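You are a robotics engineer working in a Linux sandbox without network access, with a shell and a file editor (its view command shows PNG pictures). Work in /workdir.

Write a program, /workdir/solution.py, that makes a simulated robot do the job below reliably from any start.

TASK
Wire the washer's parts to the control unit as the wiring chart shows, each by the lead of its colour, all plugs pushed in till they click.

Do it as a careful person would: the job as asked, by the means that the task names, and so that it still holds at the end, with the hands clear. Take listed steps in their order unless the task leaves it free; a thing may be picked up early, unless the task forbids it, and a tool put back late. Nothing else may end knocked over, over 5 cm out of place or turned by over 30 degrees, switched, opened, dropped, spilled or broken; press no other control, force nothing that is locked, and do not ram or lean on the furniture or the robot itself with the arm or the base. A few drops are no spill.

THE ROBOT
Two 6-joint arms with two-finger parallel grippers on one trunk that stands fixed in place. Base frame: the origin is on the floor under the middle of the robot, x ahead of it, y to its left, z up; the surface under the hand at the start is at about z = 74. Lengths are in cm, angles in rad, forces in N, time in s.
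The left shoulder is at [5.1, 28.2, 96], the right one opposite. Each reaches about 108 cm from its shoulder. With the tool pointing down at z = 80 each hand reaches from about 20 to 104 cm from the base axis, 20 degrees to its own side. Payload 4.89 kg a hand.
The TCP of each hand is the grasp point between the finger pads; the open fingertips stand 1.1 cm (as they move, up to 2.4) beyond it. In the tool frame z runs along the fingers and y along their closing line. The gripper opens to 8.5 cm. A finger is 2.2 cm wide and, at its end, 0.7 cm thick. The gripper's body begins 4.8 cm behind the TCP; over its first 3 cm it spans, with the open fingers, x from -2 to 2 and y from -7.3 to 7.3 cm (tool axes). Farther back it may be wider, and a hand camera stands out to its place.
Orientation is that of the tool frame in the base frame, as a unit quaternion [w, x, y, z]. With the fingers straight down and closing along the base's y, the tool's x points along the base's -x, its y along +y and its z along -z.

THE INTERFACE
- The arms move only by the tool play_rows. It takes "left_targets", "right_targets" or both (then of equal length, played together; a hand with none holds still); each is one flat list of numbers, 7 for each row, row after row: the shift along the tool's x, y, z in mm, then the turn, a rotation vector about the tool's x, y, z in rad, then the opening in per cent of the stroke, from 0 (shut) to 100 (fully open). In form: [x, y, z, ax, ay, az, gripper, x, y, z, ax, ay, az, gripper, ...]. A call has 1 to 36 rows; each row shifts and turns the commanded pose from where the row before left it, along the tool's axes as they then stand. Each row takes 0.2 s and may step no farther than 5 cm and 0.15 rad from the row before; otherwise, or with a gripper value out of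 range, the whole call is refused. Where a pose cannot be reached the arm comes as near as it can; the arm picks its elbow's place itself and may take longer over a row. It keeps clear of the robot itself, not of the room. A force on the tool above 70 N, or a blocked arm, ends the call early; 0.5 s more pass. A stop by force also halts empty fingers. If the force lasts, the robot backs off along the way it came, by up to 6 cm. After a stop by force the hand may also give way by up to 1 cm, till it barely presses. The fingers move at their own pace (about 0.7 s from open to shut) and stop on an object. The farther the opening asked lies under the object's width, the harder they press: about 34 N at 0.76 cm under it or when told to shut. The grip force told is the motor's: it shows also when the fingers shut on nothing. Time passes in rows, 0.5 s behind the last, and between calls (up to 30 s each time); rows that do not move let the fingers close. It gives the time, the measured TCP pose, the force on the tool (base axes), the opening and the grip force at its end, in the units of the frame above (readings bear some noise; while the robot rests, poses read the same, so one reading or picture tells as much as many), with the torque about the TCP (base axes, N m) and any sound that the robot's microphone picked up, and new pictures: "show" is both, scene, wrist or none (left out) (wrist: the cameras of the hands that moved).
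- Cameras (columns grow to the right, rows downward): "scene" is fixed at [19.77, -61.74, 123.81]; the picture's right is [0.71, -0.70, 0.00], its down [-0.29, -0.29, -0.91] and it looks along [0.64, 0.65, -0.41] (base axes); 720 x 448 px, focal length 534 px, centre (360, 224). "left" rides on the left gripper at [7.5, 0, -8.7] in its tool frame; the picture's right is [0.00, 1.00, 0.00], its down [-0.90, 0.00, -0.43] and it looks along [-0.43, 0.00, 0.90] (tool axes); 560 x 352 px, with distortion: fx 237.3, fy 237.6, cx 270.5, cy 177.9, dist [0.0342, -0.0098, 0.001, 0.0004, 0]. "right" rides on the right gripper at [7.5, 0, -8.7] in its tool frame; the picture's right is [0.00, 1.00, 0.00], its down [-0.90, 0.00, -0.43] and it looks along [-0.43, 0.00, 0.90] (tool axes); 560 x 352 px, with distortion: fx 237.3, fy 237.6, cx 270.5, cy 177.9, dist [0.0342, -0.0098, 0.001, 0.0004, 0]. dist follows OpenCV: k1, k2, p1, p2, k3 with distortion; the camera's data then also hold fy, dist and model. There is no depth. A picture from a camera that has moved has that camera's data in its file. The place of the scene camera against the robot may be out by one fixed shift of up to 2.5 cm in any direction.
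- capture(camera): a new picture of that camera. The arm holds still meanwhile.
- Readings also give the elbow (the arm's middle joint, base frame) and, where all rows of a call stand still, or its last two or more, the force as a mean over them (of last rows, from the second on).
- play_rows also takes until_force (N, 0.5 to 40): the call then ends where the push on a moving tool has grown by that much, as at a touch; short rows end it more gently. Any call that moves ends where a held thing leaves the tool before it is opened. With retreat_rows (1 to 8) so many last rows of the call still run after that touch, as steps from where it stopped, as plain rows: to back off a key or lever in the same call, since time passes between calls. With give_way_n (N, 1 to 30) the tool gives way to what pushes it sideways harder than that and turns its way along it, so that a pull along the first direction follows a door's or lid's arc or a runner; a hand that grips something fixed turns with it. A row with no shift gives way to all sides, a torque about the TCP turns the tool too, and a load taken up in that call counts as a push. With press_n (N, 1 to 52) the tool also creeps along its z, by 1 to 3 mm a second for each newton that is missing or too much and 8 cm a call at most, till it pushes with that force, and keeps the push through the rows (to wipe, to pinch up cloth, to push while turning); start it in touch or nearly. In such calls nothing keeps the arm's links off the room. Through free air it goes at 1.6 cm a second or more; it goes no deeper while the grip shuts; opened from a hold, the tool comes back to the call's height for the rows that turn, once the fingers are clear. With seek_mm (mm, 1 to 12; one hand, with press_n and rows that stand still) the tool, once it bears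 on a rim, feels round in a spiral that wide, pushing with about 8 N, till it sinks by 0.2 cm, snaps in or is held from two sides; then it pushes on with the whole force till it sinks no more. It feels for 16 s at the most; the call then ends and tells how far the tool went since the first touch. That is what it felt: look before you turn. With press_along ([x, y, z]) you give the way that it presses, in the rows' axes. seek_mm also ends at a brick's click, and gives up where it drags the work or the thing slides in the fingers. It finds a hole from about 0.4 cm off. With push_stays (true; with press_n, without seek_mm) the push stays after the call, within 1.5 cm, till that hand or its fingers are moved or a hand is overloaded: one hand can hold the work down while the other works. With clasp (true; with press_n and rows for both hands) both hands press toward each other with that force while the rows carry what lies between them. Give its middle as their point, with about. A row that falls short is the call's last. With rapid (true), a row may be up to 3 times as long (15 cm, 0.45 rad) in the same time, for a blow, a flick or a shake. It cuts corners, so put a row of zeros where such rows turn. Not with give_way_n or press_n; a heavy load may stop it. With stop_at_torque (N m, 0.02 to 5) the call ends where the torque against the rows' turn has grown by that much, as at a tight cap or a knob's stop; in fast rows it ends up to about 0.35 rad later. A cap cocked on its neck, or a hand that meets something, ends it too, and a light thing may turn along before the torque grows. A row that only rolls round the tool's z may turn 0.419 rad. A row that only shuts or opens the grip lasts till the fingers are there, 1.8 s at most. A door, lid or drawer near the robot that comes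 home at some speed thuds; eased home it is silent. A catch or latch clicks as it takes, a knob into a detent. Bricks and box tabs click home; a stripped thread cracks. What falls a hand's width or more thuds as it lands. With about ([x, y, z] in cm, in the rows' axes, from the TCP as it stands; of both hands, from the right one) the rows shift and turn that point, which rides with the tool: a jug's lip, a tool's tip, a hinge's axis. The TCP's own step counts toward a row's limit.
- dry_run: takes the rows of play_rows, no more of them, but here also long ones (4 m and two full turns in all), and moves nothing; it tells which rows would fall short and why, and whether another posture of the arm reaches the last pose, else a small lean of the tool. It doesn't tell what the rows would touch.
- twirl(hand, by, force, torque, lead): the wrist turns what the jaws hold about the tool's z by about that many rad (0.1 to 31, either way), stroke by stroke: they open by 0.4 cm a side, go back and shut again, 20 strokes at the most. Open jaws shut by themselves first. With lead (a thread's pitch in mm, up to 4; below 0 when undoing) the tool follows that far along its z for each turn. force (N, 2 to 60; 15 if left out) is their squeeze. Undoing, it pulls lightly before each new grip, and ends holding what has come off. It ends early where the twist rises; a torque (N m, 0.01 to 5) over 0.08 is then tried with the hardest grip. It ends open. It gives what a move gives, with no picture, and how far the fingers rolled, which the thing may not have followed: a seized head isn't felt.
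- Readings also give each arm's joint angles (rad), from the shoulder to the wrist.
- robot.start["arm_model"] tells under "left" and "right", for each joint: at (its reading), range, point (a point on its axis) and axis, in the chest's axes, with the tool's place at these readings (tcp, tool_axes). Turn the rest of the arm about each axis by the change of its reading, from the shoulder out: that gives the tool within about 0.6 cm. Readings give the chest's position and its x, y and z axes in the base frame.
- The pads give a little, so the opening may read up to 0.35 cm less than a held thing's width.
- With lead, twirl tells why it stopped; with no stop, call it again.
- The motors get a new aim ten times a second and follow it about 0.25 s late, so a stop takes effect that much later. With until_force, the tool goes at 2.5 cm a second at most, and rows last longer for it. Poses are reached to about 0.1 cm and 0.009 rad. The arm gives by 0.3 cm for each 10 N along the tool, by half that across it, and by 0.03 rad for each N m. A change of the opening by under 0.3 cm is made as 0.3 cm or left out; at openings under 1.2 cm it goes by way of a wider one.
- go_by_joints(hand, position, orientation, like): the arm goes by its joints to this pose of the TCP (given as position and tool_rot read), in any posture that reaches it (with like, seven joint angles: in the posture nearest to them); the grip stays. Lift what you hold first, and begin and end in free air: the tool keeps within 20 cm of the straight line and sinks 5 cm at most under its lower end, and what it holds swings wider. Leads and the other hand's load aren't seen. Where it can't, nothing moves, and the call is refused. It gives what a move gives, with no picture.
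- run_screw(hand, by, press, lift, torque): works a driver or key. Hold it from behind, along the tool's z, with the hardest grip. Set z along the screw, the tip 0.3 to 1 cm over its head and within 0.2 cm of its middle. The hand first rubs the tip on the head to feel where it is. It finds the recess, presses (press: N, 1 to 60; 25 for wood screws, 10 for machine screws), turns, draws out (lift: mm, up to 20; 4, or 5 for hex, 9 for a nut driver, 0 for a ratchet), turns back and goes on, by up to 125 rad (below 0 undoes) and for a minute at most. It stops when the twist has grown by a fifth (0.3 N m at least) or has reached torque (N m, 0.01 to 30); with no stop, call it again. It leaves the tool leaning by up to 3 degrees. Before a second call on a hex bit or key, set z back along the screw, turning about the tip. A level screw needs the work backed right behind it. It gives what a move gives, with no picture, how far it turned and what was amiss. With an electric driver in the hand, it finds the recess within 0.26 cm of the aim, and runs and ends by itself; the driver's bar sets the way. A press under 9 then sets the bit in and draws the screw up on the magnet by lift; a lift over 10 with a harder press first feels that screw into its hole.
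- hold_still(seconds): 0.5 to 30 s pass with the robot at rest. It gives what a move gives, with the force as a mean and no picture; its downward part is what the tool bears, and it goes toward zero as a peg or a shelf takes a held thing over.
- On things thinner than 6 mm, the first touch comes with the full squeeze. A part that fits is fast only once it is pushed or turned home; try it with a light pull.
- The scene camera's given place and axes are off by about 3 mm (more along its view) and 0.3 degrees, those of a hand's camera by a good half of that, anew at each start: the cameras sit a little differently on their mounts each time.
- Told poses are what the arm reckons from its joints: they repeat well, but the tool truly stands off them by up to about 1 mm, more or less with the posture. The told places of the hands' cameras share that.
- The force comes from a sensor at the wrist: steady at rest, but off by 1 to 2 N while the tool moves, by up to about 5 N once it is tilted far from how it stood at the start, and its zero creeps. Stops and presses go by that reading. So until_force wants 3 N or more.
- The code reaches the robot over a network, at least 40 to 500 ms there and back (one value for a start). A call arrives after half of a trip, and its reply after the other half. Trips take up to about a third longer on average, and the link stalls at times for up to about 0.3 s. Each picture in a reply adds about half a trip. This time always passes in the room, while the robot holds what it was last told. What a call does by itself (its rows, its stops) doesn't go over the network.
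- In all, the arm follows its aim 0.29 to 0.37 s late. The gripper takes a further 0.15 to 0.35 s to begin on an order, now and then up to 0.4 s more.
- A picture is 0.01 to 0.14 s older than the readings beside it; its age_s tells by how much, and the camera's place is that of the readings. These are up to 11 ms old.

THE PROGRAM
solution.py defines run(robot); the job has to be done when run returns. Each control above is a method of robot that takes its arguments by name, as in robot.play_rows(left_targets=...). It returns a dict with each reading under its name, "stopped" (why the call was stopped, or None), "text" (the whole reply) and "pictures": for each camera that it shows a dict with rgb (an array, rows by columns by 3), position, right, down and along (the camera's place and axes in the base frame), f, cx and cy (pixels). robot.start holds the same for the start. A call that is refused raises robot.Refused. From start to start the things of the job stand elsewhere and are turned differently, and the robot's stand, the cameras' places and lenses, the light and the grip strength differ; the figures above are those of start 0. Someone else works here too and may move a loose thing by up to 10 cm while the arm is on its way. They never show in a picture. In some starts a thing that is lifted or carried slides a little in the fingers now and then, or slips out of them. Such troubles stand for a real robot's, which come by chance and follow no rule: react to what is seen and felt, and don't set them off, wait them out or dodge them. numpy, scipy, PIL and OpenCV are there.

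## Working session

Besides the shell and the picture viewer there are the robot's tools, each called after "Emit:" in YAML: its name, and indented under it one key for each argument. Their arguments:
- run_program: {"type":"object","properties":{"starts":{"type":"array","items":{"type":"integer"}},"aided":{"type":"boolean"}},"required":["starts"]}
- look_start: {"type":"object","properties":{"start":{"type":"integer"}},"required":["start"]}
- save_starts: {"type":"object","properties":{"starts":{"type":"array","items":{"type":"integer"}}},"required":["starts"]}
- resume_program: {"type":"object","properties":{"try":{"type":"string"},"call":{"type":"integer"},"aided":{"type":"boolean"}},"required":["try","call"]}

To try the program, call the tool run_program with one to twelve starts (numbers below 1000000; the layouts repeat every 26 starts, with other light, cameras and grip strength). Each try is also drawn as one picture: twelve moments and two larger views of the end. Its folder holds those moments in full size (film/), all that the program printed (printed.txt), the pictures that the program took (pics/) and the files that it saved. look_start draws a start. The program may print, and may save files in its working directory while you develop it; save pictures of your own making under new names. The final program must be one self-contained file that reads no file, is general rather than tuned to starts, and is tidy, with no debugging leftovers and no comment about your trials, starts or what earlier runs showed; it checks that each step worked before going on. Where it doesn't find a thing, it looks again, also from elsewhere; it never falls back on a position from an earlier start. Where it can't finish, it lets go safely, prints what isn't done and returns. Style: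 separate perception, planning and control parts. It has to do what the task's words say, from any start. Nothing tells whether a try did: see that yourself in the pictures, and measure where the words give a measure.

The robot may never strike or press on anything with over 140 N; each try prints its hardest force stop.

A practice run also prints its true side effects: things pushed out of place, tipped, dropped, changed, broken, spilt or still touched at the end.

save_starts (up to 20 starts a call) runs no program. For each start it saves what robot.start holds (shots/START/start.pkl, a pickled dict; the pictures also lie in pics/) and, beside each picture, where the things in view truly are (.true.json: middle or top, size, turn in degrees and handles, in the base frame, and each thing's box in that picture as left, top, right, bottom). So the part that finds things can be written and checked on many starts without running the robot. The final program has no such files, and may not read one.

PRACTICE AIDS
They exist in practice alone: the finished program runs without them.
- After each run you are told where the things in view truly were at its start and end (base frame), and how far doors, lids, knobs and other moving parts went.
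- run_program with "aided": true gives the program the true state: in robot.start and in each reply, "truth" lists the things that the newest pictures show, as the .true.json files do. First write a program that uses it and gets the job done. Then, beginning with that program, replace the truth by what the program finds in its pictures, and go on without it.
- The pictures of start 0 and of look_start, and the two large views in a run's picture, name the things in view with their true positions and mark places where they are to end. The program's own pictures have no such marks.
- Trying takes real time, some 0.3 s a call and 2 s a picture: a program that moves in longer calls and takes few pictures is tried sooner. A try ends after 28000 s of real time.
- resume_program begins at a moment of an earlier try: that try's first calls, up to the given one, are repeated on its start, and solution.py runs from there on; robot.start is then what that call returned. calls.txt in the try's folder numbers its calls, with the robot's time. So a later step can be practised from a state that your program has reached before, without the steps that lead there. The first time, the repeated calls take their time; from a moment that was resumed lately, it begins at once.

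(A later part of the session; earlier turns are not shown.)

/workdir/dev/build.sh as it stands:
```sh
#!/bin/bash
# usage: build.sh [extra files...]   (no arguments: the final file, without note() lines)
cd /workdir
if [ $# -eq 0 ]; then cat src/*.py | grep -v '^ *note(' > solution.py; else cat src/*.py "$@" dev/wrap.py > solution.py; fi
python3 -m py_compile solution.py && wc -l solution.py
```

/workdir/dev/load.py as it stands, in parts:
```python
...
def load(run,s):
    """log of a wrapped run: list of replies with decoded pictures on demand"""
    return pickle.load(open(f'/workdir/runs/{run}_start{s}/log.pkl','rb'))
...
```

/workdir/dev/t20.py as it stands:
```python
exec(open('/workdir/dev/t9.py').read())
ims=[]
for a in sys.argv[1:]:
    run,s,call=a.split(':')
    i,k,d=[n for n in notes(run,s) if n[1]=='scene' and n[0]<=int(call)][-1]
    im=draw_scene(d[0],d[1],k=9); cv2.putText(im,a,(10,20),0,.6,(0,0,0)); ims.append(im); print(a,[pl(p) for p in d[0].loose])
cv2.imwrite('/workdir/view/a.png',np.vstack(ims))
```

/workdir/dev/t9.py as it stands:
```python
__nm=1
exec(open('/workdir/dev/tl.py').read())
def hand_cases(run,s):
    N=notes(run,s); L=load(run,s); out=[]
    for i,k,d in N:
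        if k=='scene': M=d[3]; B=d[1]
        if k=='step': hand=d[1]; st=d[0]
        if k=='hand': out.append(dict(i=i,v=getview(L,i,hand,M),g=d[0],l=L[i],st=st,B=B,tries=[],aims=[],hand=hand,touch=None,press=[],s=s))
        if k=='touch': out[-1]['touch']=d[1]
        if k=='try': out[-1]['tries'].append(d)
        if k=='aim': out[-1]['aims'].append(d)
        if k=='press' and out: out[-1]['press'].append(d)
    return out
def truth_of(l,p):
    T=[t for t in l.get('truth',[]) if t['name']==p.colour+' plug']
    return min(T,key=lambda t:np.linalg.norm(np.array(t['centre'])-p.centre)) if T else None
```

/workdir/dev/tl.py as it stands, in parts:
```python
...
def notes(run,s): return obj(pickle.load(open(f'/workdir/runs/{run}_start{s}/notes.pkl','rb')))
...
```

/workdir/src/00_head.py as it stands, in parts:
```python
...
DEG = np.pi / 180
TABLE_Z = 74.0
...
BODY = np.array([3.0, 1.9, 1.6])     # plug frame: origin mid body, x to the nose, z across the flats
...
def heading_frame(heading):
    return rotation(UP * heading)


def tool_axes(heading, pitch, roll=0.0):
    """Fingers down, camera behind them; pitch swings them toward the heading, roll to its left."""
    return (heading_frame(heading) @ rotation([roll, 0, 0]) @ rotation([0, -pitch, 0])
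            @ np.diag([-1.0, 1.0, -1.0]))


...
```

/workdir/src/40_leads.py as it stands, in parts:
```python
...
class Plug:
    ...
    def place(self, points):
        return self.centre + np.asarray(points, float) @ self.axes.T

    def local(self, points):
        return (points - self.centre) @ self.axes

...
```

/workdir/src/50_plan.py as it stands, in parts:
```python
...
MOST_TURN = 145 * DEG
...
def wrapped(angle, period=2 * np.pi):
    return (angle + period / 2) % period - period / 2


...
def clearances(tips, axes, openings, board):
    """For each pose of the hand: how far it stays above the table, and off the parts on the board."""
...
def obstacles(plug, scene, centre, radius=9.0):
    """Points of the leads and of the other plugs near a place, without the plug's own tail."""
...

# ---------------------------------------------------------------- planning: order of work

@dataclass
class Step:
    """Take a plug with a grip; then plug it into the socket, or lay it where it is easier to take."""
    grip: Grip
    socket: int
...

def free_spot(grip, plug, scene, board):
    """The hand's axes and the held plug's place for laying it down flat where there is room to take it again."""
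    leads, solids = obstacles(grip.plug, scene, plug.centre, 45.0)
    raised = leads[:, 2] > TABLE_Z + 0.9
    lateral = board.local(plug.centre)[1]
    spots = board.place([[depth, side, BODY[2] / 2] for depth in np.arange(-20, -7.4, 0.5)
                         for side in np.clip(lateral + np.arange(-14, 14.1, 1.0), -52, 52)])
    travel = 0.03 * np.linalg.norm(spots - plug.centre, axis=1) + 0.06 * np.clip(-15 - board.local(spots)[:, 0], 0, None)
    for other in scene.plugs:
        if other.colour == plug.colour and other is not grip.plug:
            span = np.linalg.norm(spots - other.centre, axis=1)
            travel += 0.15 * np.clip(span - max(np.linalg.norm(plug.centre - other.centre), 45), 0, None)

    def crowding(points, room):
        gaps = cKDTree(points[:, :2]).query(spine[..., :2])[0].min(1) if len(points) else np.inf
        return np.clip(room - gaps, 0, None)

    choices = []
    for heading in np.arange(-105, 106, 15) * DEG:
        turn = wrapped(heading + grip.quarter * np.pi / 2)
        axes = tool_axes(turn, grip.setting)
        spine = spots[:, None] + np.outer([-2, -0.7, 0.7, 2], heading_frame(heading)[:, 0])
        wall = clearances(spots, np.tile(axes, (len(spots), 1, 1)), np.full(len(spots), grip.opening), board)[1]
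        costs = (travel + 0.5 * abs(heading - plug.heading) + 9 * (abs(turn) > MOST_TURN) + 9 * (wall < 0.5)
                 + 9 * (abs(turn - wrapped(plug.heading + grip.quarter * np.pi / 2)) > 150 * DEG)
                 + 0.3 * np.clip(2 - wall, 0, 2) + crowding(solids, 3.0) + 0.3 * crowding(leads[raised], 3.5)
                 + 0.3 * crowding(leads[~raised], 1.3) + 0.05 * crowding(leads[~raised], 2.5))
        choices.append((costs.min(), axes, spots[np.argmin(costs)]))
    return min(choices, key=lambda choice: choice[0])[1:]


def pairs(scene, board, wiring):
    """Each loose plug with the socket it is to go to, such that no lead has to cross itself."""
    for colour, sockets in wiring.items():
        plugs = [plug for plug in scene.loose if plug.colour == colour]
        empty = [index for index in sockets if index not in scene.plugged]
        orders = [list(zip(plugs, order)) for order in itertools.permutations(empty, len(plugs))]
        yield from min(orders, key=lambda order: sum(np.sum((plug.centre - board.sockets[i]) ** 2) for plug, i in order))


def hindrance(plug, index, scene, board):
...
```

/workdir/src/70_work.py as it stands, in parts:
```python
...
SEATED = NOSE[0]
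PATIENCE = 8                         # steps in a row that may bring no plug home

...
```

View /workdir/view/a.png

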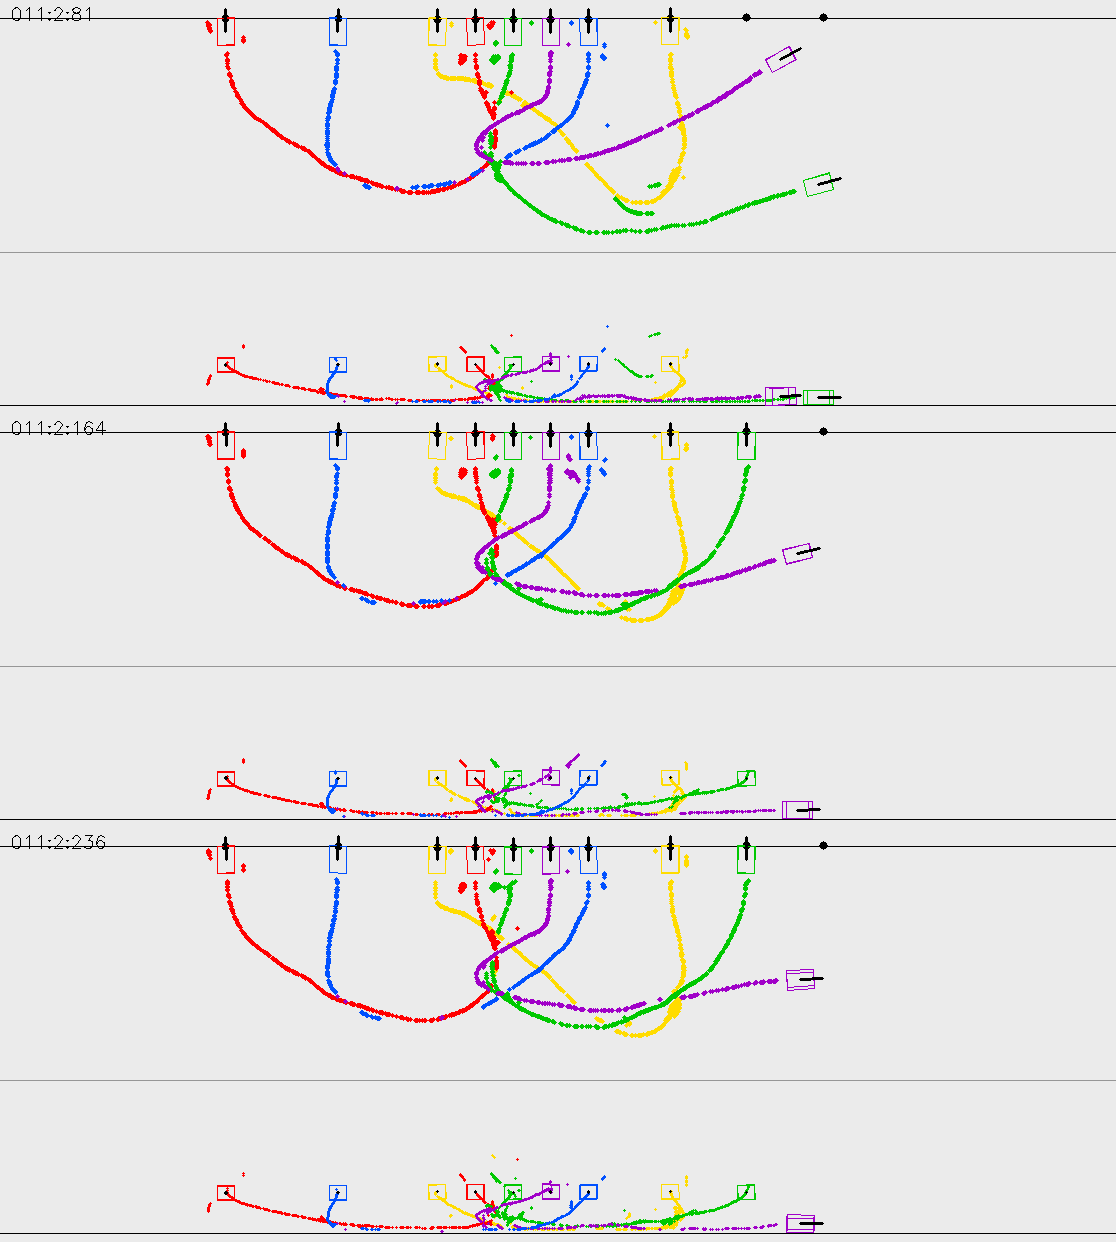

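```bash
cd /workdir; python3 - <<'EOF'
import re
p='src/50_plan.py'; s=open(p).read()
a=s.index('def free_spot('); b=s.index('def pairs(')
new='''def free_spot(grip, plug, scene, board):
    """The hand's axes and the held plug's place for laying it down flat where there is room to take it again.

    Tight bends twist a lead, so a plug that its lead has turned over is laid where the lead runs straight.
    """
    leads, solids = obstacles(grip.plug, scene, plug.centre, 45.0)
    raised = leads[:, 2] > TABLE_Z + 0.9
    lateral = board.local(plug.centre)[1]
    spots = board.place([[depth, side, BODY[2] / 2] for depth in np.arange(-20, -7.4, 0.5)
                         for side in np.clip(lateral + np.arange(-20, 20.1, 1.0), -50, 50)])
    travel = 0.03 * np.linalg.norm(spots - plug.centre, axis=1) + 0.06 * np.clip(-15 - board.local(spots)[:, 0], 0, None)
    course = plug.heading
    for other in scene.plugs:
        if other.colour == plug.colour and other is not grip.plug:
            span = np.linalg.norm(spots - other.centre, axis=1)
            travel += 0.15 * np.clip(span - max(np.linalg.norm(plug.centre - other.centre), LONGEST_SPAN), 0, None)
            if grip.plug.on_side:
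                travel += 0.09 * np.clip(LONGEST_SPAN - span, 0, None)
                way = spots - other.place([-14, 0, 0])
                course = np.arctan2(way[:, 1], way[:, 0])

    def crowding(points, room):
        gaps = cKDTree(points[:, :2]).query(spine[..., :2])[0].min(1) if len(points) else np.inf
        return np.clip(room - gaps, 0, None)

    choices = []
    for heading in np.arange(-105, 106, 15) * DEG:
        turn = wrapped(heading + grip.quarter * np.pi / 2)
        axes = tool_axes(turn, grip.setting)
        spine = spots[:, None] + np.outer([-2, -0.7, 0.7, 2], heading_frame(heading)[:, 0])
        wall = clearances(spots, np.tile(axes, (len(spots), 1, 1)), np.full(len(spots), grip.opening), board)[1]
        costs = (travel + 0.5 * np.abs(heading - course) + 9 * (abs(turn) > MOST_TURN) + 9 * (wall < 0.5)
                 + 9 * (abs(turn - wrapped(plug.heading + grip.quarter * np.pi / 2)) > 150 * DEG)
                 + 0.3 * np.clip(2 - wall, 0, 2) + crowding(solids, 3.0) + 0.3 * crowding(leads[raised], 3.5)
                 + 0.3 * crowding(leads[~raised], 1.3) + 0.05 * crowding(leads[~raised], 2.5))
        choices.append((costs.min(), axes, spots[np.argmin(costs)]))
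    return min(choices, key=lambda choice: choice[0])[1:]


'''
s=s[:a]+new+s[b:]
s=s.replace('''# ---------------------------------------------------------------- planning: order of work

''','''# ---------------------------------------------------------------- planning: order of work

LONGEST_SPAN = 44.0                  # how far apart the plugs of a lead can lie without a pull on it


''')
open(p,'w').write(s)
EOF
sed -i 's/^PATIENCE = 8  /PATIENCE = 10 /' src/70_work.py; grep -n PATIENCE src/70_work.py; cat dev/t18.py
cat > dev/t21.py <<'EOF'
# lead lengths from the lead cores
exec(open('/workdir/dev/t9.py').read())
from scipy.sparse.csgraph import minimum_spanning_tree, shortest_path
from scipy.spatial.distance import cdist
for s in (1,3,4,5):
    sc=[d for i,k,d in notes('009',s) if k=='scene'][0][0]
    out=[]
    for c,P in sc.leads.items():
        ps=[p for p in sc.plugs if p.colour==c]
        if len(ps)<2: continue
        Q=np.vstack([[p.centre for p in ps],P]); D=cdist(Q,Q); G=np.where(D<1.5,D,D**2)
        d,pre=shortest_path(G,indices=0,return_predecessors=True); i=1;L=0
        while i!=0: L+=D[i,pre[i]]; i=pre[i]
        out.append(f'{c} L{L:.1f} span{D[0,1]:.1f}')
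    print(s,out)
EOF
python3 dev/t21.py
```

```text
20:PATIENCE = 10                        # steps in a row that may bring no plug home
295:            if idle > PATIENCE:
exec(open('/workdir/dev/t9.py').read())
# righting plans on logged scenes
for run,s,calls in (('009',2,(392,552)),('009',10,(354,1084,1161,1216)),('008',18,(410,431))):
    for i,k,d in notes(run,s):
        if k=='scene' and i in calls:
            sc,B,W=d[:3]
            for p in sc.loose:
                if p.on_side:
                    failed=[]
                    for _ in range(2):
                        t0=time.time(); g=best_grip(p,range(4),sc,B,failed); ax,spot=free_spot(g,p,sc,B); failed.append(g)
                        after=p.in_tool(g.pose()).carried_by((np.zeros(3),ax))
                        print(s,i,pl(p),desc(g),'set %.0f'%(g.setting/DEG),f1(spot),'z',f1(ax[:,2],2),'after h%.0f r%.0f'%(after.heading/DEG,after.roll/DEG),'%.1fs'%(time.time()-t0))
1 ['yellow L55.5 span54.3', 'red L55.5 span55.2', 'green L55.4 span55.2', 'purple L55.5 span55.2', 'blue L55.5 span55.0']
3 ['yellow L55.7 span55.1', 'red L55.7 span55.2', 'green L55.6 span54.3', 'purple L55.6 span55.0', 'blue L55.7 span55.3']
4 ['yellow L55.5 span54.9', 'red L55.5 span55.2', 'green L55.5 span55.2', 'purple L55.6 span55.2', 'blue L55.5 span54.1']
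5 ['yellow L55.3 span54.7', 'red L55.6 span54.7', 'green L55.3 span55.1', 'purple L55.4 span54.6', 'blue L55.4 span55.0']
```

```bash
cd /workdir; sed -i 's/^LONGEST_SPAN = 44.0/LONGEST_SPAN = 45.0/' src/50_plan.py; python3 dev/t18.py; cat dev/t9.py | head -40
```

```text
2 392 pur(81.4 -24.8 75.0) h-61 r-90 p1 f0.91 q1 c0.13 (0.5 -0.0 -0.4) o4.9 e0 z(0 32) spin-1 set -48 (70.0 -41.8 74.8) z (-0.72 -0.19 -0.67) after h-74 r-170 0.3s
2 392 pur(81.4 -24.8 75.0) h-61 r-90 p1 f0.91 q1 c0.72 (0.0 -0.3 -0.6) o3.9 e0 z(0 32) spin-1 set -48 (70.0 -41.8 74.8) z (-0.72 -0.19 -0.67) after h-74 r-170 0.3s
2 552 pur(79.4 -26.0 75.0) h-66 r90 p0 f0.94 q1 c0.12 (0.5 0.0 0.4) o4.9 e0 z(0 32) spin-1 set -48 (69.5 -41.0 74.8) z (-0.72 -0.19 -0.67) after h-75 r10 0.5s
2 552 pur(79.4 -26.0 75.0) h-66 r90 p0 f0.94 q1 c0.71 (0.0 0.3 0.6) o3.9 e0 z(0 32) spin-1 set -48 (69.5 -41.0 74.8) z (-0.72 -0.19 -0.67) after h-75 r10 0.4s
10 354 blu(66.5 -4.5 75.3) h69 r-64 p-1 f0.88 q3 c0.17 (0.5 0.2 0.4) o4.9 e0 z(-0 -32) spin1 set -32 (70.9 -23.5 74.8) z (0.38 0.38 -0.85) after h-45 r0 0.5s
10 354 blu(66.5 -4.5 75.3) h69 r-64 p-1 f0.88 q3 c0.66 (0.6 0.1 0.4) o5.1 e0 z(-4 -20) spin1 set -44 (70.9 -23.5 74.8) z (0.49 0.49 -0.72) after h-39 r-1 0.5s
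10 1084 red(68.1 6.4 75.3) h78 r90 p12 f0.86 q3 c0.20 (0.5 -0.1 0.4) o4.9 e0 z(0 44) spin-1 set 35 (75.9 -11.6 74.8) z (0.00 -0.57 -0.82) after h12 r10 0.7s
10 1084 red(68.1 6.4 75.3) h78 r90 p12 f0.86 q3 c0.80 (0.0 0.1 0.6) o3.9 e0 z(0 44) spin-1 set 35 (75.9 -11.6 74.8) z (0.00 -0.57 -0.82) after h12 r10 0.6s
10 1084 blu(61.8 -10.2 75.0) h105 r-89 p-1 f0.85 q3 c0.43 (0.7 0.2 0.7) o5.1 e0 z(-6 -31) spin1 set -48 (73.4 -25.2 74.8) z (0.53 0.53 -0.67) after h-42 r-9 0.5s
10 1084 blu(61.8 -10.2 75.0) h105 r-89 p-1 f0.85 q3 c0.92 (0.0 0.1 1.1) o3.9 e0 z(-0 -32) spin1 set -48 (73.4 -25.2 74.8) z (0.53 0.53 -0.67) after h-44 r-9 0.5s
10 1161 red(65.4 2.5 75.2) h111 r73 p1 f0.83 q3 c0.15 (0.5 -0.2 0.4) o4.9 e0 z(0 44) spin-1 set 29 (66.4 -9.5 74.8) z (-0.24 -0.42 -0.88) after h-29 r-0 0.5s
10 1161 red(65.4 2.5 75.2) h111 r73 p1 f0.83 q3 c0.42 (0.5 0.2 -0.4) o4.9 e0 z(-0 -32) spin1 set -48 (78.4 -11.5 74.8) z (0.37 0.64 -0.67) after h-31 r153 0.5s
10 1161 blu(71.3 -15.5 75.0) h124 r-89 p-0 f0.84 q3 c0.78 (-0.0 -0.4 -0.5) o3.9 e0 z(-0 25) spin-1 set 35 (73.4 -24.5 74.8) z (-0.15 -0.55 -0.82) after h-15 r-149 0.9s
10 1161 blu(71.3 -15.5 75.0) h124 r-89 p-0 f0.84 q3 c1.24 (0.5 0.0 -0.7) o4.9 e0 z(-0 25) spin-1 set 35 (73.4 -24.5 74.8) z (-0.15 -0.55 -0.82) after h-15 r-149 0.9s
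10 1216 red(65.1 1.3 75.3) h121 r62 p0 f0.81 q3 c0.33 (0.6 -0.2 0.4) o5.1 e0 z(-8 43) spin-1 set 18 (70.4 -10.7 74.8) z (-0.08 -0.30 -0.95) after h-21 r1 0.4s
10 1216 red(65.1 1.3 75.3) h121 r62 p0 f0.81 q3 c0.74 (0.5 0.2 -0.4) o4.9 e0 z(-0 -32) spin1 set -48 (70.4 -10.7 74.8) z (0.19 0.72 -0.67) after h-15 r142 0.4s
10 1216 blu(75.7 -16.3 75.0) h143 r-89 p-0 f0.90 q3 c0.11 (0.5 -0.0 0.4) o4.9 e0 z(-0 -32) spin1 set -48 (73.4 -24.3 74.8) z (-0.00 0.74 -0.67) after h0 r-9 0.6s
10 1216 blu(75.7 -16.3 75.0) h143 r-89 p-0 f0.90 q1 c0.49 (0.6 -0.1 -0.4) o5.1 e0 z(-4 20) spin-1 set -48 (65.9 -22.3 74.8) z (-0.74 0.00 -0.67) after h-95 r-156 0.8s
18 410 pur(83.8 -44.2 74.8) h-84 r90 p0 f0.94 q1 c0.30 (0.6 0.0 0.4) o5.1 e0 z(-6 31) spin-1 set -48 (72.7 -48.3 74.8) z (-0.72 0.19 -0.67) after h-107 r10 0.3s
18 410 pur(83.8 -44.2 74.8) h-84 r90 p0 f0.94 q1 c0.90 (0.1 0.3 0.6) o4.1 e0 z(-6 31) spin-1 set -48 (76.7 -49.3 74.8) z (-0.72 0.19 -0.67) after h-107 r10 0.3s
18 431 pur(78.0 -45.9 74.9) h-89 r89 p1 f0.90 q1 c0.36 (0.6 0.0 0.4) o5.1 e0 z(-6 31) spin-1 set -48 (72.7 -47.9 74.8) z (-0.72 0.19 -0.67) after h-106 r10 0.2s
18 431 pur(78.0 -45.9 74.9) h-89 r89 p1 f0.90 q1 c0.92 (-0.0 -0.1 1.1) o3.9 e0 z(0 32) spin-1 set -48 (72.7 -47.9 74.8) z (-0.72 0.19 -0.67) after h-104 r9 0.2s
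__nm=1
exec(open('/workdir/dev/tl.py').read())
def hand_cases(run,s):
    N=notes(run,s); L=load(run,s); out=[]
    for i,k,d in N:
        if k=='scene': M=d[3]; B=d[1]
        if k=='step': hand=d[1]; st=d[0]
        if k=='hand': out.append(dict(i=i,v=getview(L,i,hand,M),g=d[0],l=L[i],st=st,B=B,tries=[],aims=[],hand=hand,touch=None,press=[],s=s))
        if k=='touch': out[-1]['touch']=d[1]
        if k=='try': out[-1]['tries'].append(d)
        if k=='aim': out[-1]['aims'].append(d)
        if k=='press' and out: out[-1]['press'].append(d)
    return out
def truth_of(l,p):
    T=[t for t in l.get('truth',[]) if t['name']==p.colour+' plug']
    return min(T,key=lambda t:np.linalg.norm(np.array(t['centre'])-p.centre)) if T else None
```

```bash
cd /workdir; python3 dev/t20.py 009:10:354 009:10:1084 008:18:410
```

```text
009:10:354 ['yel(79.0 -34.3 74.8) h-114 r-1 p-0 f0.93', 'red(83.4 -23.5 74.8) h-90 r1 p0 f0.87', 'red(84.3 31.7 74.8) h90 r-3 p-0 f0.80', 'gre(76.5 -40.3 74.8) h-68 r-1 p0 f0.88', 'pur(67.6 -43.9 74.9) h-126 r-1 p0 f0.87', 'blu(66.5 -4.5 75.3) h69 r-64 p-1 f0.88']
009:10:1084 ['red(68.1 6.4 75.3) h78 r90 p12 f0.86', 'blu(61.8 -10.2 75.0) h105 r-89 p-1 f0.85']
008:18:410 ['pur(83.8 -44.2 74.8) h-84 r90 p0 f0.94']
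```

View /workdir/view/a.png

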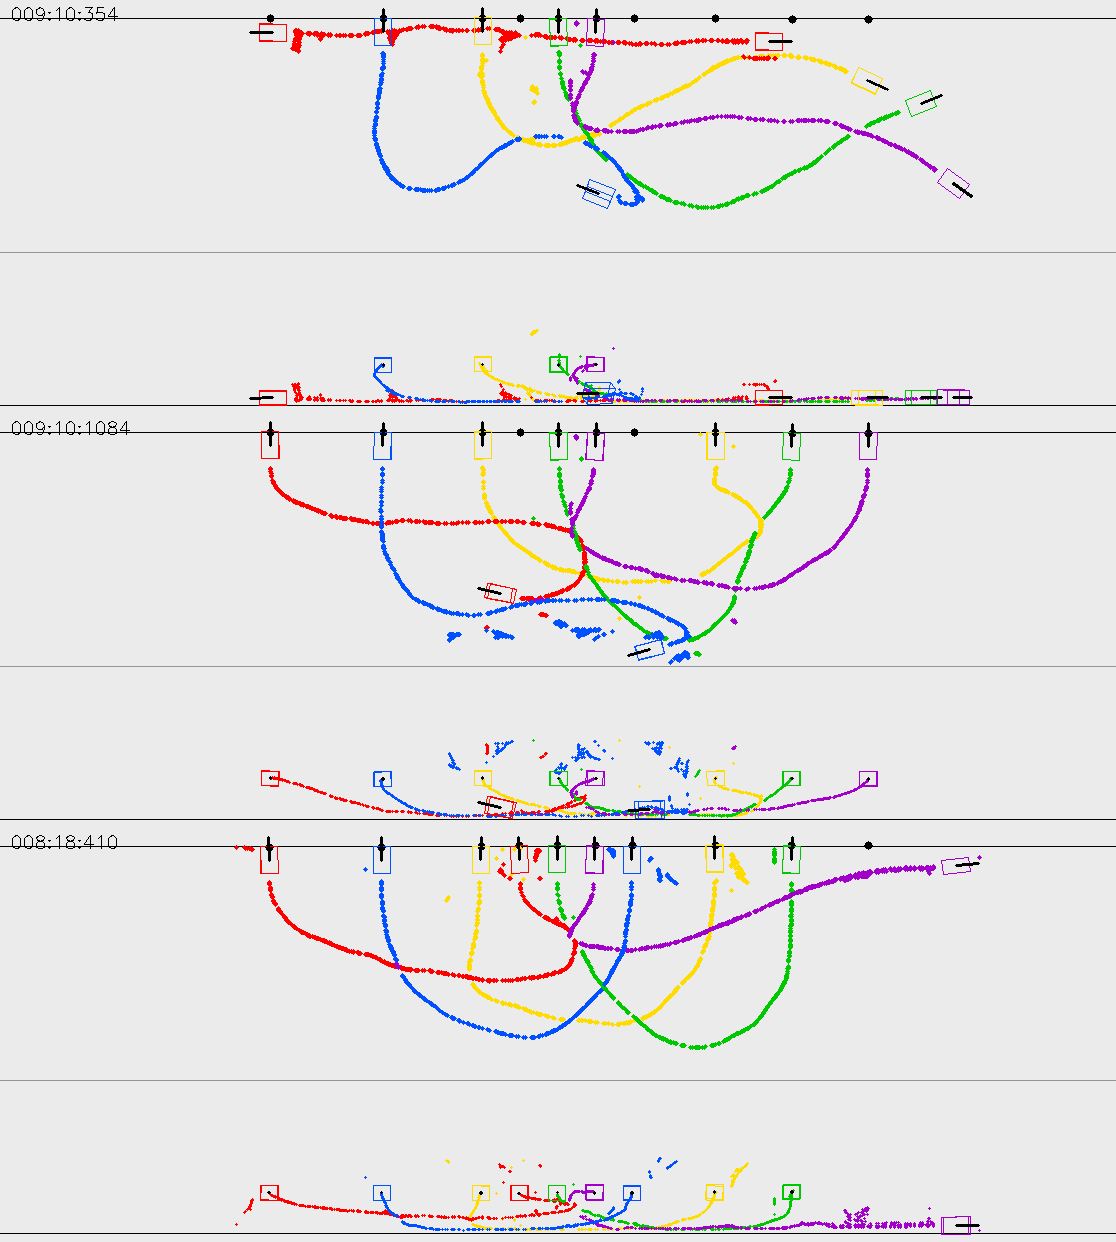

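```bash
cd /workdir; python3 dev/tl.py 009 10 2>&1 | cut -c1-200 | head -24; python3 dev/t20.py 009:10:20 009:10:200 009:10:300
```

```text
== 10
#14 10+0/0 L gre(66.6 12.0 74.8) h89 r1 p0 f0.86 ->4 q0 c0.01 (-0.4 -0.0 -0.3) o2.9 e0 z(15 -0) |hand (0.05 -0.04) (0 0) s(0.05 -0.00) |t(0.02 -0.01) 0 | (0.49 0.01 0.02)(0 0) |P12.8 0.52 click
#41 9+1/1 L pur(74.9 15.9 74.8) h97 r2 p-1 f0.87 ->5 q0 c0.02 (-0.3 -0.0 -0.3) o2.9 e0 z(14 -0) |hand (0.02 0.08) (0 0) s(0.04 0.05) |t(0.04 0.06) -0 | (0.21 -0.02 -0.07)(0 0) (0.05 -0.05 0.21)(0 9) (
#74 8+2/2 R blu(76.2 -18.8 74.8) h-89 r-4 p-1 f0.86 ->6 q0 c0.43 (-0.4 -0.1 0.3) o3.3 e0 z(7 14) |hand (0.15 -0.04) (0 0) s(0.02 0.01) |t(0.03 0.09) 1 | (0.02 -0.04 -0.04)(0 0) (0.04 -0.02 0.17)(0 9) 
#141 8+2/2 L yel(81.9 24.0 74.8) h91 r1 p-1 f0.94 ->2 q0 c0.53 (-0.4 0.0 0.1) o2.8 e0 z(7 -14) |hand (0.10 0.01) (0 0) s(0.03 0.05) |t(0.01 0.10) 0 | (0.04 -0.04 -0.01)(0 0) (0.01 -0.02 0.13)(0 9) (-0
#208 8+2/2 L yel(70.7 15.6 74.8) h54 r1 p-0 f0.86 ->2 q0 c0.39 (-0.3 -0.0 -0.3) o2.9 e-4 z(15 -0) |hand (0.09 0.02) (0 0) s(0.04 0.01) |t(0.00 0.10) 1 | (0.27 0.00 0.05)(0 0) (0.19 -0.01 0.04)(0 9) (0
#276 8+2/2 L yel(78.9 12.4 74.7) h15 r0 p-1 f0.90 ->2 q0 c0.00 (-0.3 -0.0 -0.3) o2.9 e0 z(14 0) |hand (-0.00 0.05) (0 -0) s(0.05 0.01) |t(-0.08 0.12) 0 | (0.37 -0.02 0.03)(0 0) |P15.3 0.63 click
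#304 7+3/3 L blu(76.8 37.5 74.8) h84 r1 p0 f0.93 ->1 q0 c0.01 (-0.4 -0.0 -0.3) o2.9 e0 z(15 0) |hand (-0.04 0.05) (0 -0) s(0.05 -0.01) |t(0.07 -0.03) -0 | (0.20 -0.01 -0.04)(0 0) (0.02 -0.05 0.16)(0 9
#336 6+4/4 R yel(81.7 -35.2 74.8) h-97 r1 p-1 f0.94 ->shift q1 c0.00 (0.5 -0.4 0.1) o4.9 e0 z(0 20)
#354 6+4/4 R blu(66.5 -4.5 75.3) h69 r-64 p-1 f0.88 ->shift q0 c0.10 (-0.4 -0.1 -0.0) o2.9 e0 z(14 25)
#372 6+4/4 R red(83.4 -23.5 74.8) h-91 r0 p0 f0.88 ->shift q1 c0.60 (0.5 -0.4 0.1) o4.9 e0 z(0 20)
#390 6+4/4 R red(76.8 -22.6 74.9) h-93 r-2 p-2 f0.90 ->3 q0 c0.07 (-0.3 -0.0 -0.1) o3.0 e0 z(13 -7) |hand (0.01 0.02) (0 0) s(-0.01 -0.03) |t(-0.02 0.04) 0 | (0.13 0.01 0.05)(0 0) (0.17 -0.00 0.09)(0 
#457 6+4/4 R gre(76.6 -40.4 74.8) h-65 r-1 p-0 f0.89 ->8 q0 c0.01 (-0.3 0.0 -0.3) o2.9 e0 z(15 -0) |hand (0.04 0.09) (0 0) s(0.02 0.04) |t(-0.04 0.15) 0 | (0.42 -0.00 0.06)(0 0) |P10.2 0.55 click
#484 5+5/5 R yel(79.6 -35.5 74.8) h-107 r-1 p-0 f0.91 ->7 q0 c0.13 (-0.3 0.0 -0.1) o3.1 e0 z(8 7) |hand (0.01 0.02) (0 0) s(0.03 0.05) |t(-0.11 0.14) 0 | (0.07 -0.01 0.06)(0 0) (0.12 0.01 0.09)(0 9) (
#551 5+5/5 R yel(76.0 -19.4 75.8) h0 r-33 p-28 f0.94 ->7 q0 c0.00 (-0.2 -0.0 -0.3) o2.9 e0 z(-13 -32) |hand (0.00 0.00) (0 0) s(-0.01 0.01) |t(0.18 -0.16) -0 | (0.05 -0.04 0.07)(0 0) (0.04 -0.02 0.14)
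#618 5+5/5 R pur(67.5 -43.0 74.8) h-79 r0 p-0 f0.86 ->9 q0 c0.00 (-0.3 -0.0 -0.3) o2.9 e0 z(15 -0) |hand (0.00 -0.01) (0 0) s(0.01 0.03) |t(-0.09 0.06) 0 | (0.49 0.01 0.02)(0 0) |P11.1 0.5 click
#645 4+6/6 R yel(78.3 -17.6 75.6) h5 r-39 p-18 f0.96 ->7 q0 c0.02 (-0.3 -0.0 -0.1) o2.9 e0 z(-3 -39) |hand (0.00 0.06) (0 -0) s(0.03 0.04) |t(0.10 -0.03) -0 | (0.13 0.01 -0.10)(0 0) (0.05 -0.03 0.15)(
#712 4+6/6 R yel(77.4 -15.7 75.6) h21 r-37 p-15 f0.95 ->7 q0 c0.24 (-0.3 0.1 -0.3) o3.4 e0 z(0 -14) |hand (-0.06 -0.12) (0 -0) s(0.02 0.04) |t(-0.01 -0.16) -0 | (0.12 0.00 -0.03)(0 0) (0.13 0.00 0.03)
#784 4+6/6* R yel(77.9 -15.9 75.6) h18 r-36 p-15 f0.95 ->7 q0 c0.02 (-0.3 -0.0 -0.1) o2.9 e0 z(-0 -36) |hand (0.00 0.01) (0 0) s(0.01 0.02) |t(0.08 -0.06) -0 | (0.17 0.03 -0.04)(0 0) (0.17 0.03 0.01)(
#851 4+6/6 R yel(77.9 -15.7 75.5) h18 r-37 p-14 f0.93 ->7 q0 c0.30 (-0.7 0.1 -0.3) o3.4 e0 z(1 -14) |hand (-0.02 -0.05) (0 -0) s(0.03 0.02) |t(0.12 -0.16) -0 | (0.15 0.03 0.01)(0 0) (0.18 0.01 0.12)(0
#923 4+6/6* R yel(78.1 -15.8 75.5) h16 r-35 p-16 f0.95 ->7 q0 c0.02 (-0.3 -0.0 -0.1) o2.9 e0 z(-1 -35) |hand (-0.02 -0.06) (0 -0) s(0.01 0.02) |t(0.04 -0.11) -0 | (0.17 0.03 -0.04)(0 0) (0.01 -0.01 0.
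#995 4+6/6* R yel(78.0 -15.7 75.5) h17 r-32 p-15 f0.95 ->7 q0 c0.00 (-0.3 -0.0 -0.3) o2.9 e0 z(0 -32) |hand (0.09 -0.02) (0 0) s(0.01 0.01) |t(0.14 -0.06) 0 | (0.19 0.02 -0.01)(0 0) (0.45 0.01 0.01)(0
#1029 3+7/7* L red(83.4 30.6 74.8) h91 r-1 p-0 f0.93 ->shift q3 c0.00 (0.5 0.4 0.1) o4.9 e0 z(0 -20)
#1052 3+7/7* L red(78.5 30.7 74.8) h103 r0 p0 f0.91 ->0 q0 c0.11 (-0.4 -0.0 -0.3) o2.9 e0 z(8 -0) |hand (0.07 0.01) (0 0) s(0.06 0.06) |t(0.07 0.01) 0 | (0.42 0.01 0.02)(0 0) |P11.5 0.51 click
009:10:20 ['yel(81.2 -31.2 74.8) h-93 r2 p-0 f0.94', 'yel(81.9 23.9 74.8) h92 r0 p-0 f0.93', 'red(84.4 31.7 74.8) h89 r-2 p-0 f0.89', 'red(83.4 -23.5 74.8) h-92 r2 p1 f0.85', 'gre(77.3 -41.8 74.8) h-84 r-1 p0 f0.87', 'gre(66.6 12.0 74.8) h89 r1 p0 f0.86', 'pur(69.4 -37.6 74.8) h-93 r-0 p0 f0.87', 'pur(74.9 15.8 74.8) h96 r1 p-1 f0.85', 'blu(76.2 -18.8 74.8) h-91 r-2 p0 f0.87', 'blu(78.1 36.3 74.8) h87 r-1 p-1 f0.94']
009:10:200 ['yel(81.2 -31.1 74.8) h-93 r1 p-0 f0.92', 'yel(81.9 24.0 74.8) h91 r1 p-1 f0.94', 'red(83.4 -23.5 74.8) h-91 r1 p1 f0.87', 'red(84.3 31.7 74.8) h89 r-2 p-1 f0.77', 'gre(76.5 -40.3 74.8) h-68 r-0 p0 f0.87', 'pur(67.6 -43.8 74.9) h-127 r-1 p0 f0.88', 'blu(66.8 -3.8 75.3) h59 r-56 p-1 f0.86', 'blu(76.8 37.5 74.8) h83 r1 p-0 f0.93']
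009:10:300 ['yel(81.6 -35.1 74.8) h-98 r-1 p-0 f0.91', 'yel(78.9 12.4 74.7) h15 r0 p-1 f0.90', 'red(83.4 -23.5 74.8) h-92 r0 p1 f0.85', 'red(84.4 31.7 74.8) h89 r-2 p-0 f0.75', 'gre(76.5 -40.3 74.8) h-68 r-1 p0 f0.90', 'pur(67.6 -43.8 74.9) h-127 r-1 p0 f0.88', 'blu(66.7 -3.9 75.3) h61 r-57 p-0 f0.88', 'blu(76.8 37.5 74.8) h83 r1 p-0 f0.92']
```

```bash
cd /workdir; cat > dev/t22.py <<'EOF'
exec(open('/workdir/dev/t9.py').read())
import os
for d in sorted(glob.glob('/workdir/runs/*_start*/notes.pkl')):
    run,s=os.path.basename(os.path.dirname(d)).split('_start')
    if run<sys.argv[1]: continue
    try: N=notes(run,s)
    except Exception as e: print(run,s,'ERR',e); continue
    seq=[];seen=set();out=[]
    for i,k,x in N:
        if k=='step': st=x[0]; seq.append(st.grip.plug.colour[0]+(str(st.socket) if st.direct else 's'))
        if k=='scene':
            for p in x[0].loose:
                if abs(p.roll)>20*DEG and p.colour not in seen:
                    seen.add(p.colour); seq.append(f'[{p.colour[0].upper()}{p.roll/DEG:.0f}#{i}]')
    print(run,s,' '.join(seq)[:150])
EOF
python3 dev/t22.py 008; python3 - <<'EOF'
import pickle
d=pickle.load(open('/workdir/shots/0/start.pkl','rb'))
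print(d['arm_model']['left'])
EOF
```

```text
008 0 p5 g4 b6 y2 y2 b1 r0 r3 r3 g8 y7 p9
008 12 [P-27#12] g4 b6 g4 r3 p5 p5 g8 y2 ys y7 y7 p9 rs bs b1 r0 b1 r0
008 18 b6 r3 g4 y7 y7 g8 g8 ps p5 [P90#239] y2 y2 b1 r0 p5 ps ps ps ps ps ps ps ps ps ps ps ps ps ps ps ps ps ps ps ps ps ps ps ps ps ps ps ps ps ps
009 1 p5 g4 g4 r3 b1 p9 p9 p9 r3 bs b6 y7 g8 ys y2 r0
009 10 g4 p5 [P89#74] b6 [B-56#141] y2 y2 y2 b1 ys bs rs r3 [R90#457] g8 y7 [Y-33#551] y7 p9 y7 y7 y7 y7 y7 y7 rs r0 rs bs rs rs bs bs rs bs rs
009 11 g4 p5 r3 r3 b6 y7 g8 p9 r0 ys y2 b1 b1
009 13 g4 p5 y2 y2 r3 bs b6 [R-30#306] g8 y7 p9 y7 bs b1 r0 r3
009 2 g4 r3 p5 b6 y2 [Y-22#201] [P-90#201] y2 y2 y7 y7 ps bs b1 r0 ps ps g8 ps ps ps ps ps ps ps ps ps
009 3 g4 p5 ys y2 b1 r0 r0 r0 r0 g8 rs [R22#446] r3 r3 b6 b6 ys y7 p9
009 4 r3 p5 g4 y7 b6 [B89#233] y7 g4 ps p9 g8 p9 bs ys y2 b1 r0
009 5 g4 p9 p9 p9 ys rs y7 r3 [R89#304] rs ys r0 g8 ps p5 [P-21#482] y2 b6 b1 ps ps p5 p5
009 6 r3 r3 g4 p5 b6 y7 y7 g8 g8 p9 r0 ys y2 b1
009 7 g4 r3 p5 b6 y7 g8 p9 ys y2 b1 b1 r0
009 8 g4 r3 p5 [P-90#97] b1 y2 [Y89#194] y2 r0 ys y7 ps p9 bs b6 g8
009 9 b6 y2 [Y89#71] r3 p5 g4 y7 g8 g8 p9 bs b1 r0
010 6 
011 2 [P-89#7] bs b1 r0 ps gs g8 ps ps ps ps ps p9
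{'at': [0.06388, 0.20124, 0.0, 1.56364, 1.76435, 1.57027, 0.06405], 'range': [[-2.96706, 2.96706], [-1.65806, 1.95477], [0.0, 0.0], [0.03491, 2.86234], [-1.15192, 4.76475], [-2.96706, 2.96706], [-3.05433, 3.05433]], 'point': [[6.0, 42.0, 0.0], [5.12, 28.23, 0.0], [5.12, 28.23, 0.0], [14.43, 40.76, 41.64], [52.82, 38.3, 34.09], [52.01, 25.63, 34.09], [61.98, 24.98, 24.09]], 'axis': [[0.0, 0.0, -1.0], [0.0638, 0.998, 0.0], [0.0, 0.0, 0.0], [0.0638, 0.998, 0.0], [-0.0638, -0.998, 0.0], [0.998, -0.0638, -0.0003], [0.0003, 0.0005, 1.0]], 'slides': [False, False, False, False, False, False, False], 'tcp': [61.98, 24.98, 9.88], 'tool_axes': [[-1.0, -0.0002, 0.0003], [-0.0002, 1.0, -0.0005], [-0.0003, -0.0005, -1.0]]}
```

```bash
cd /workdir; dev/build.sh /dev/null
```

```text
1481 solution.py
```

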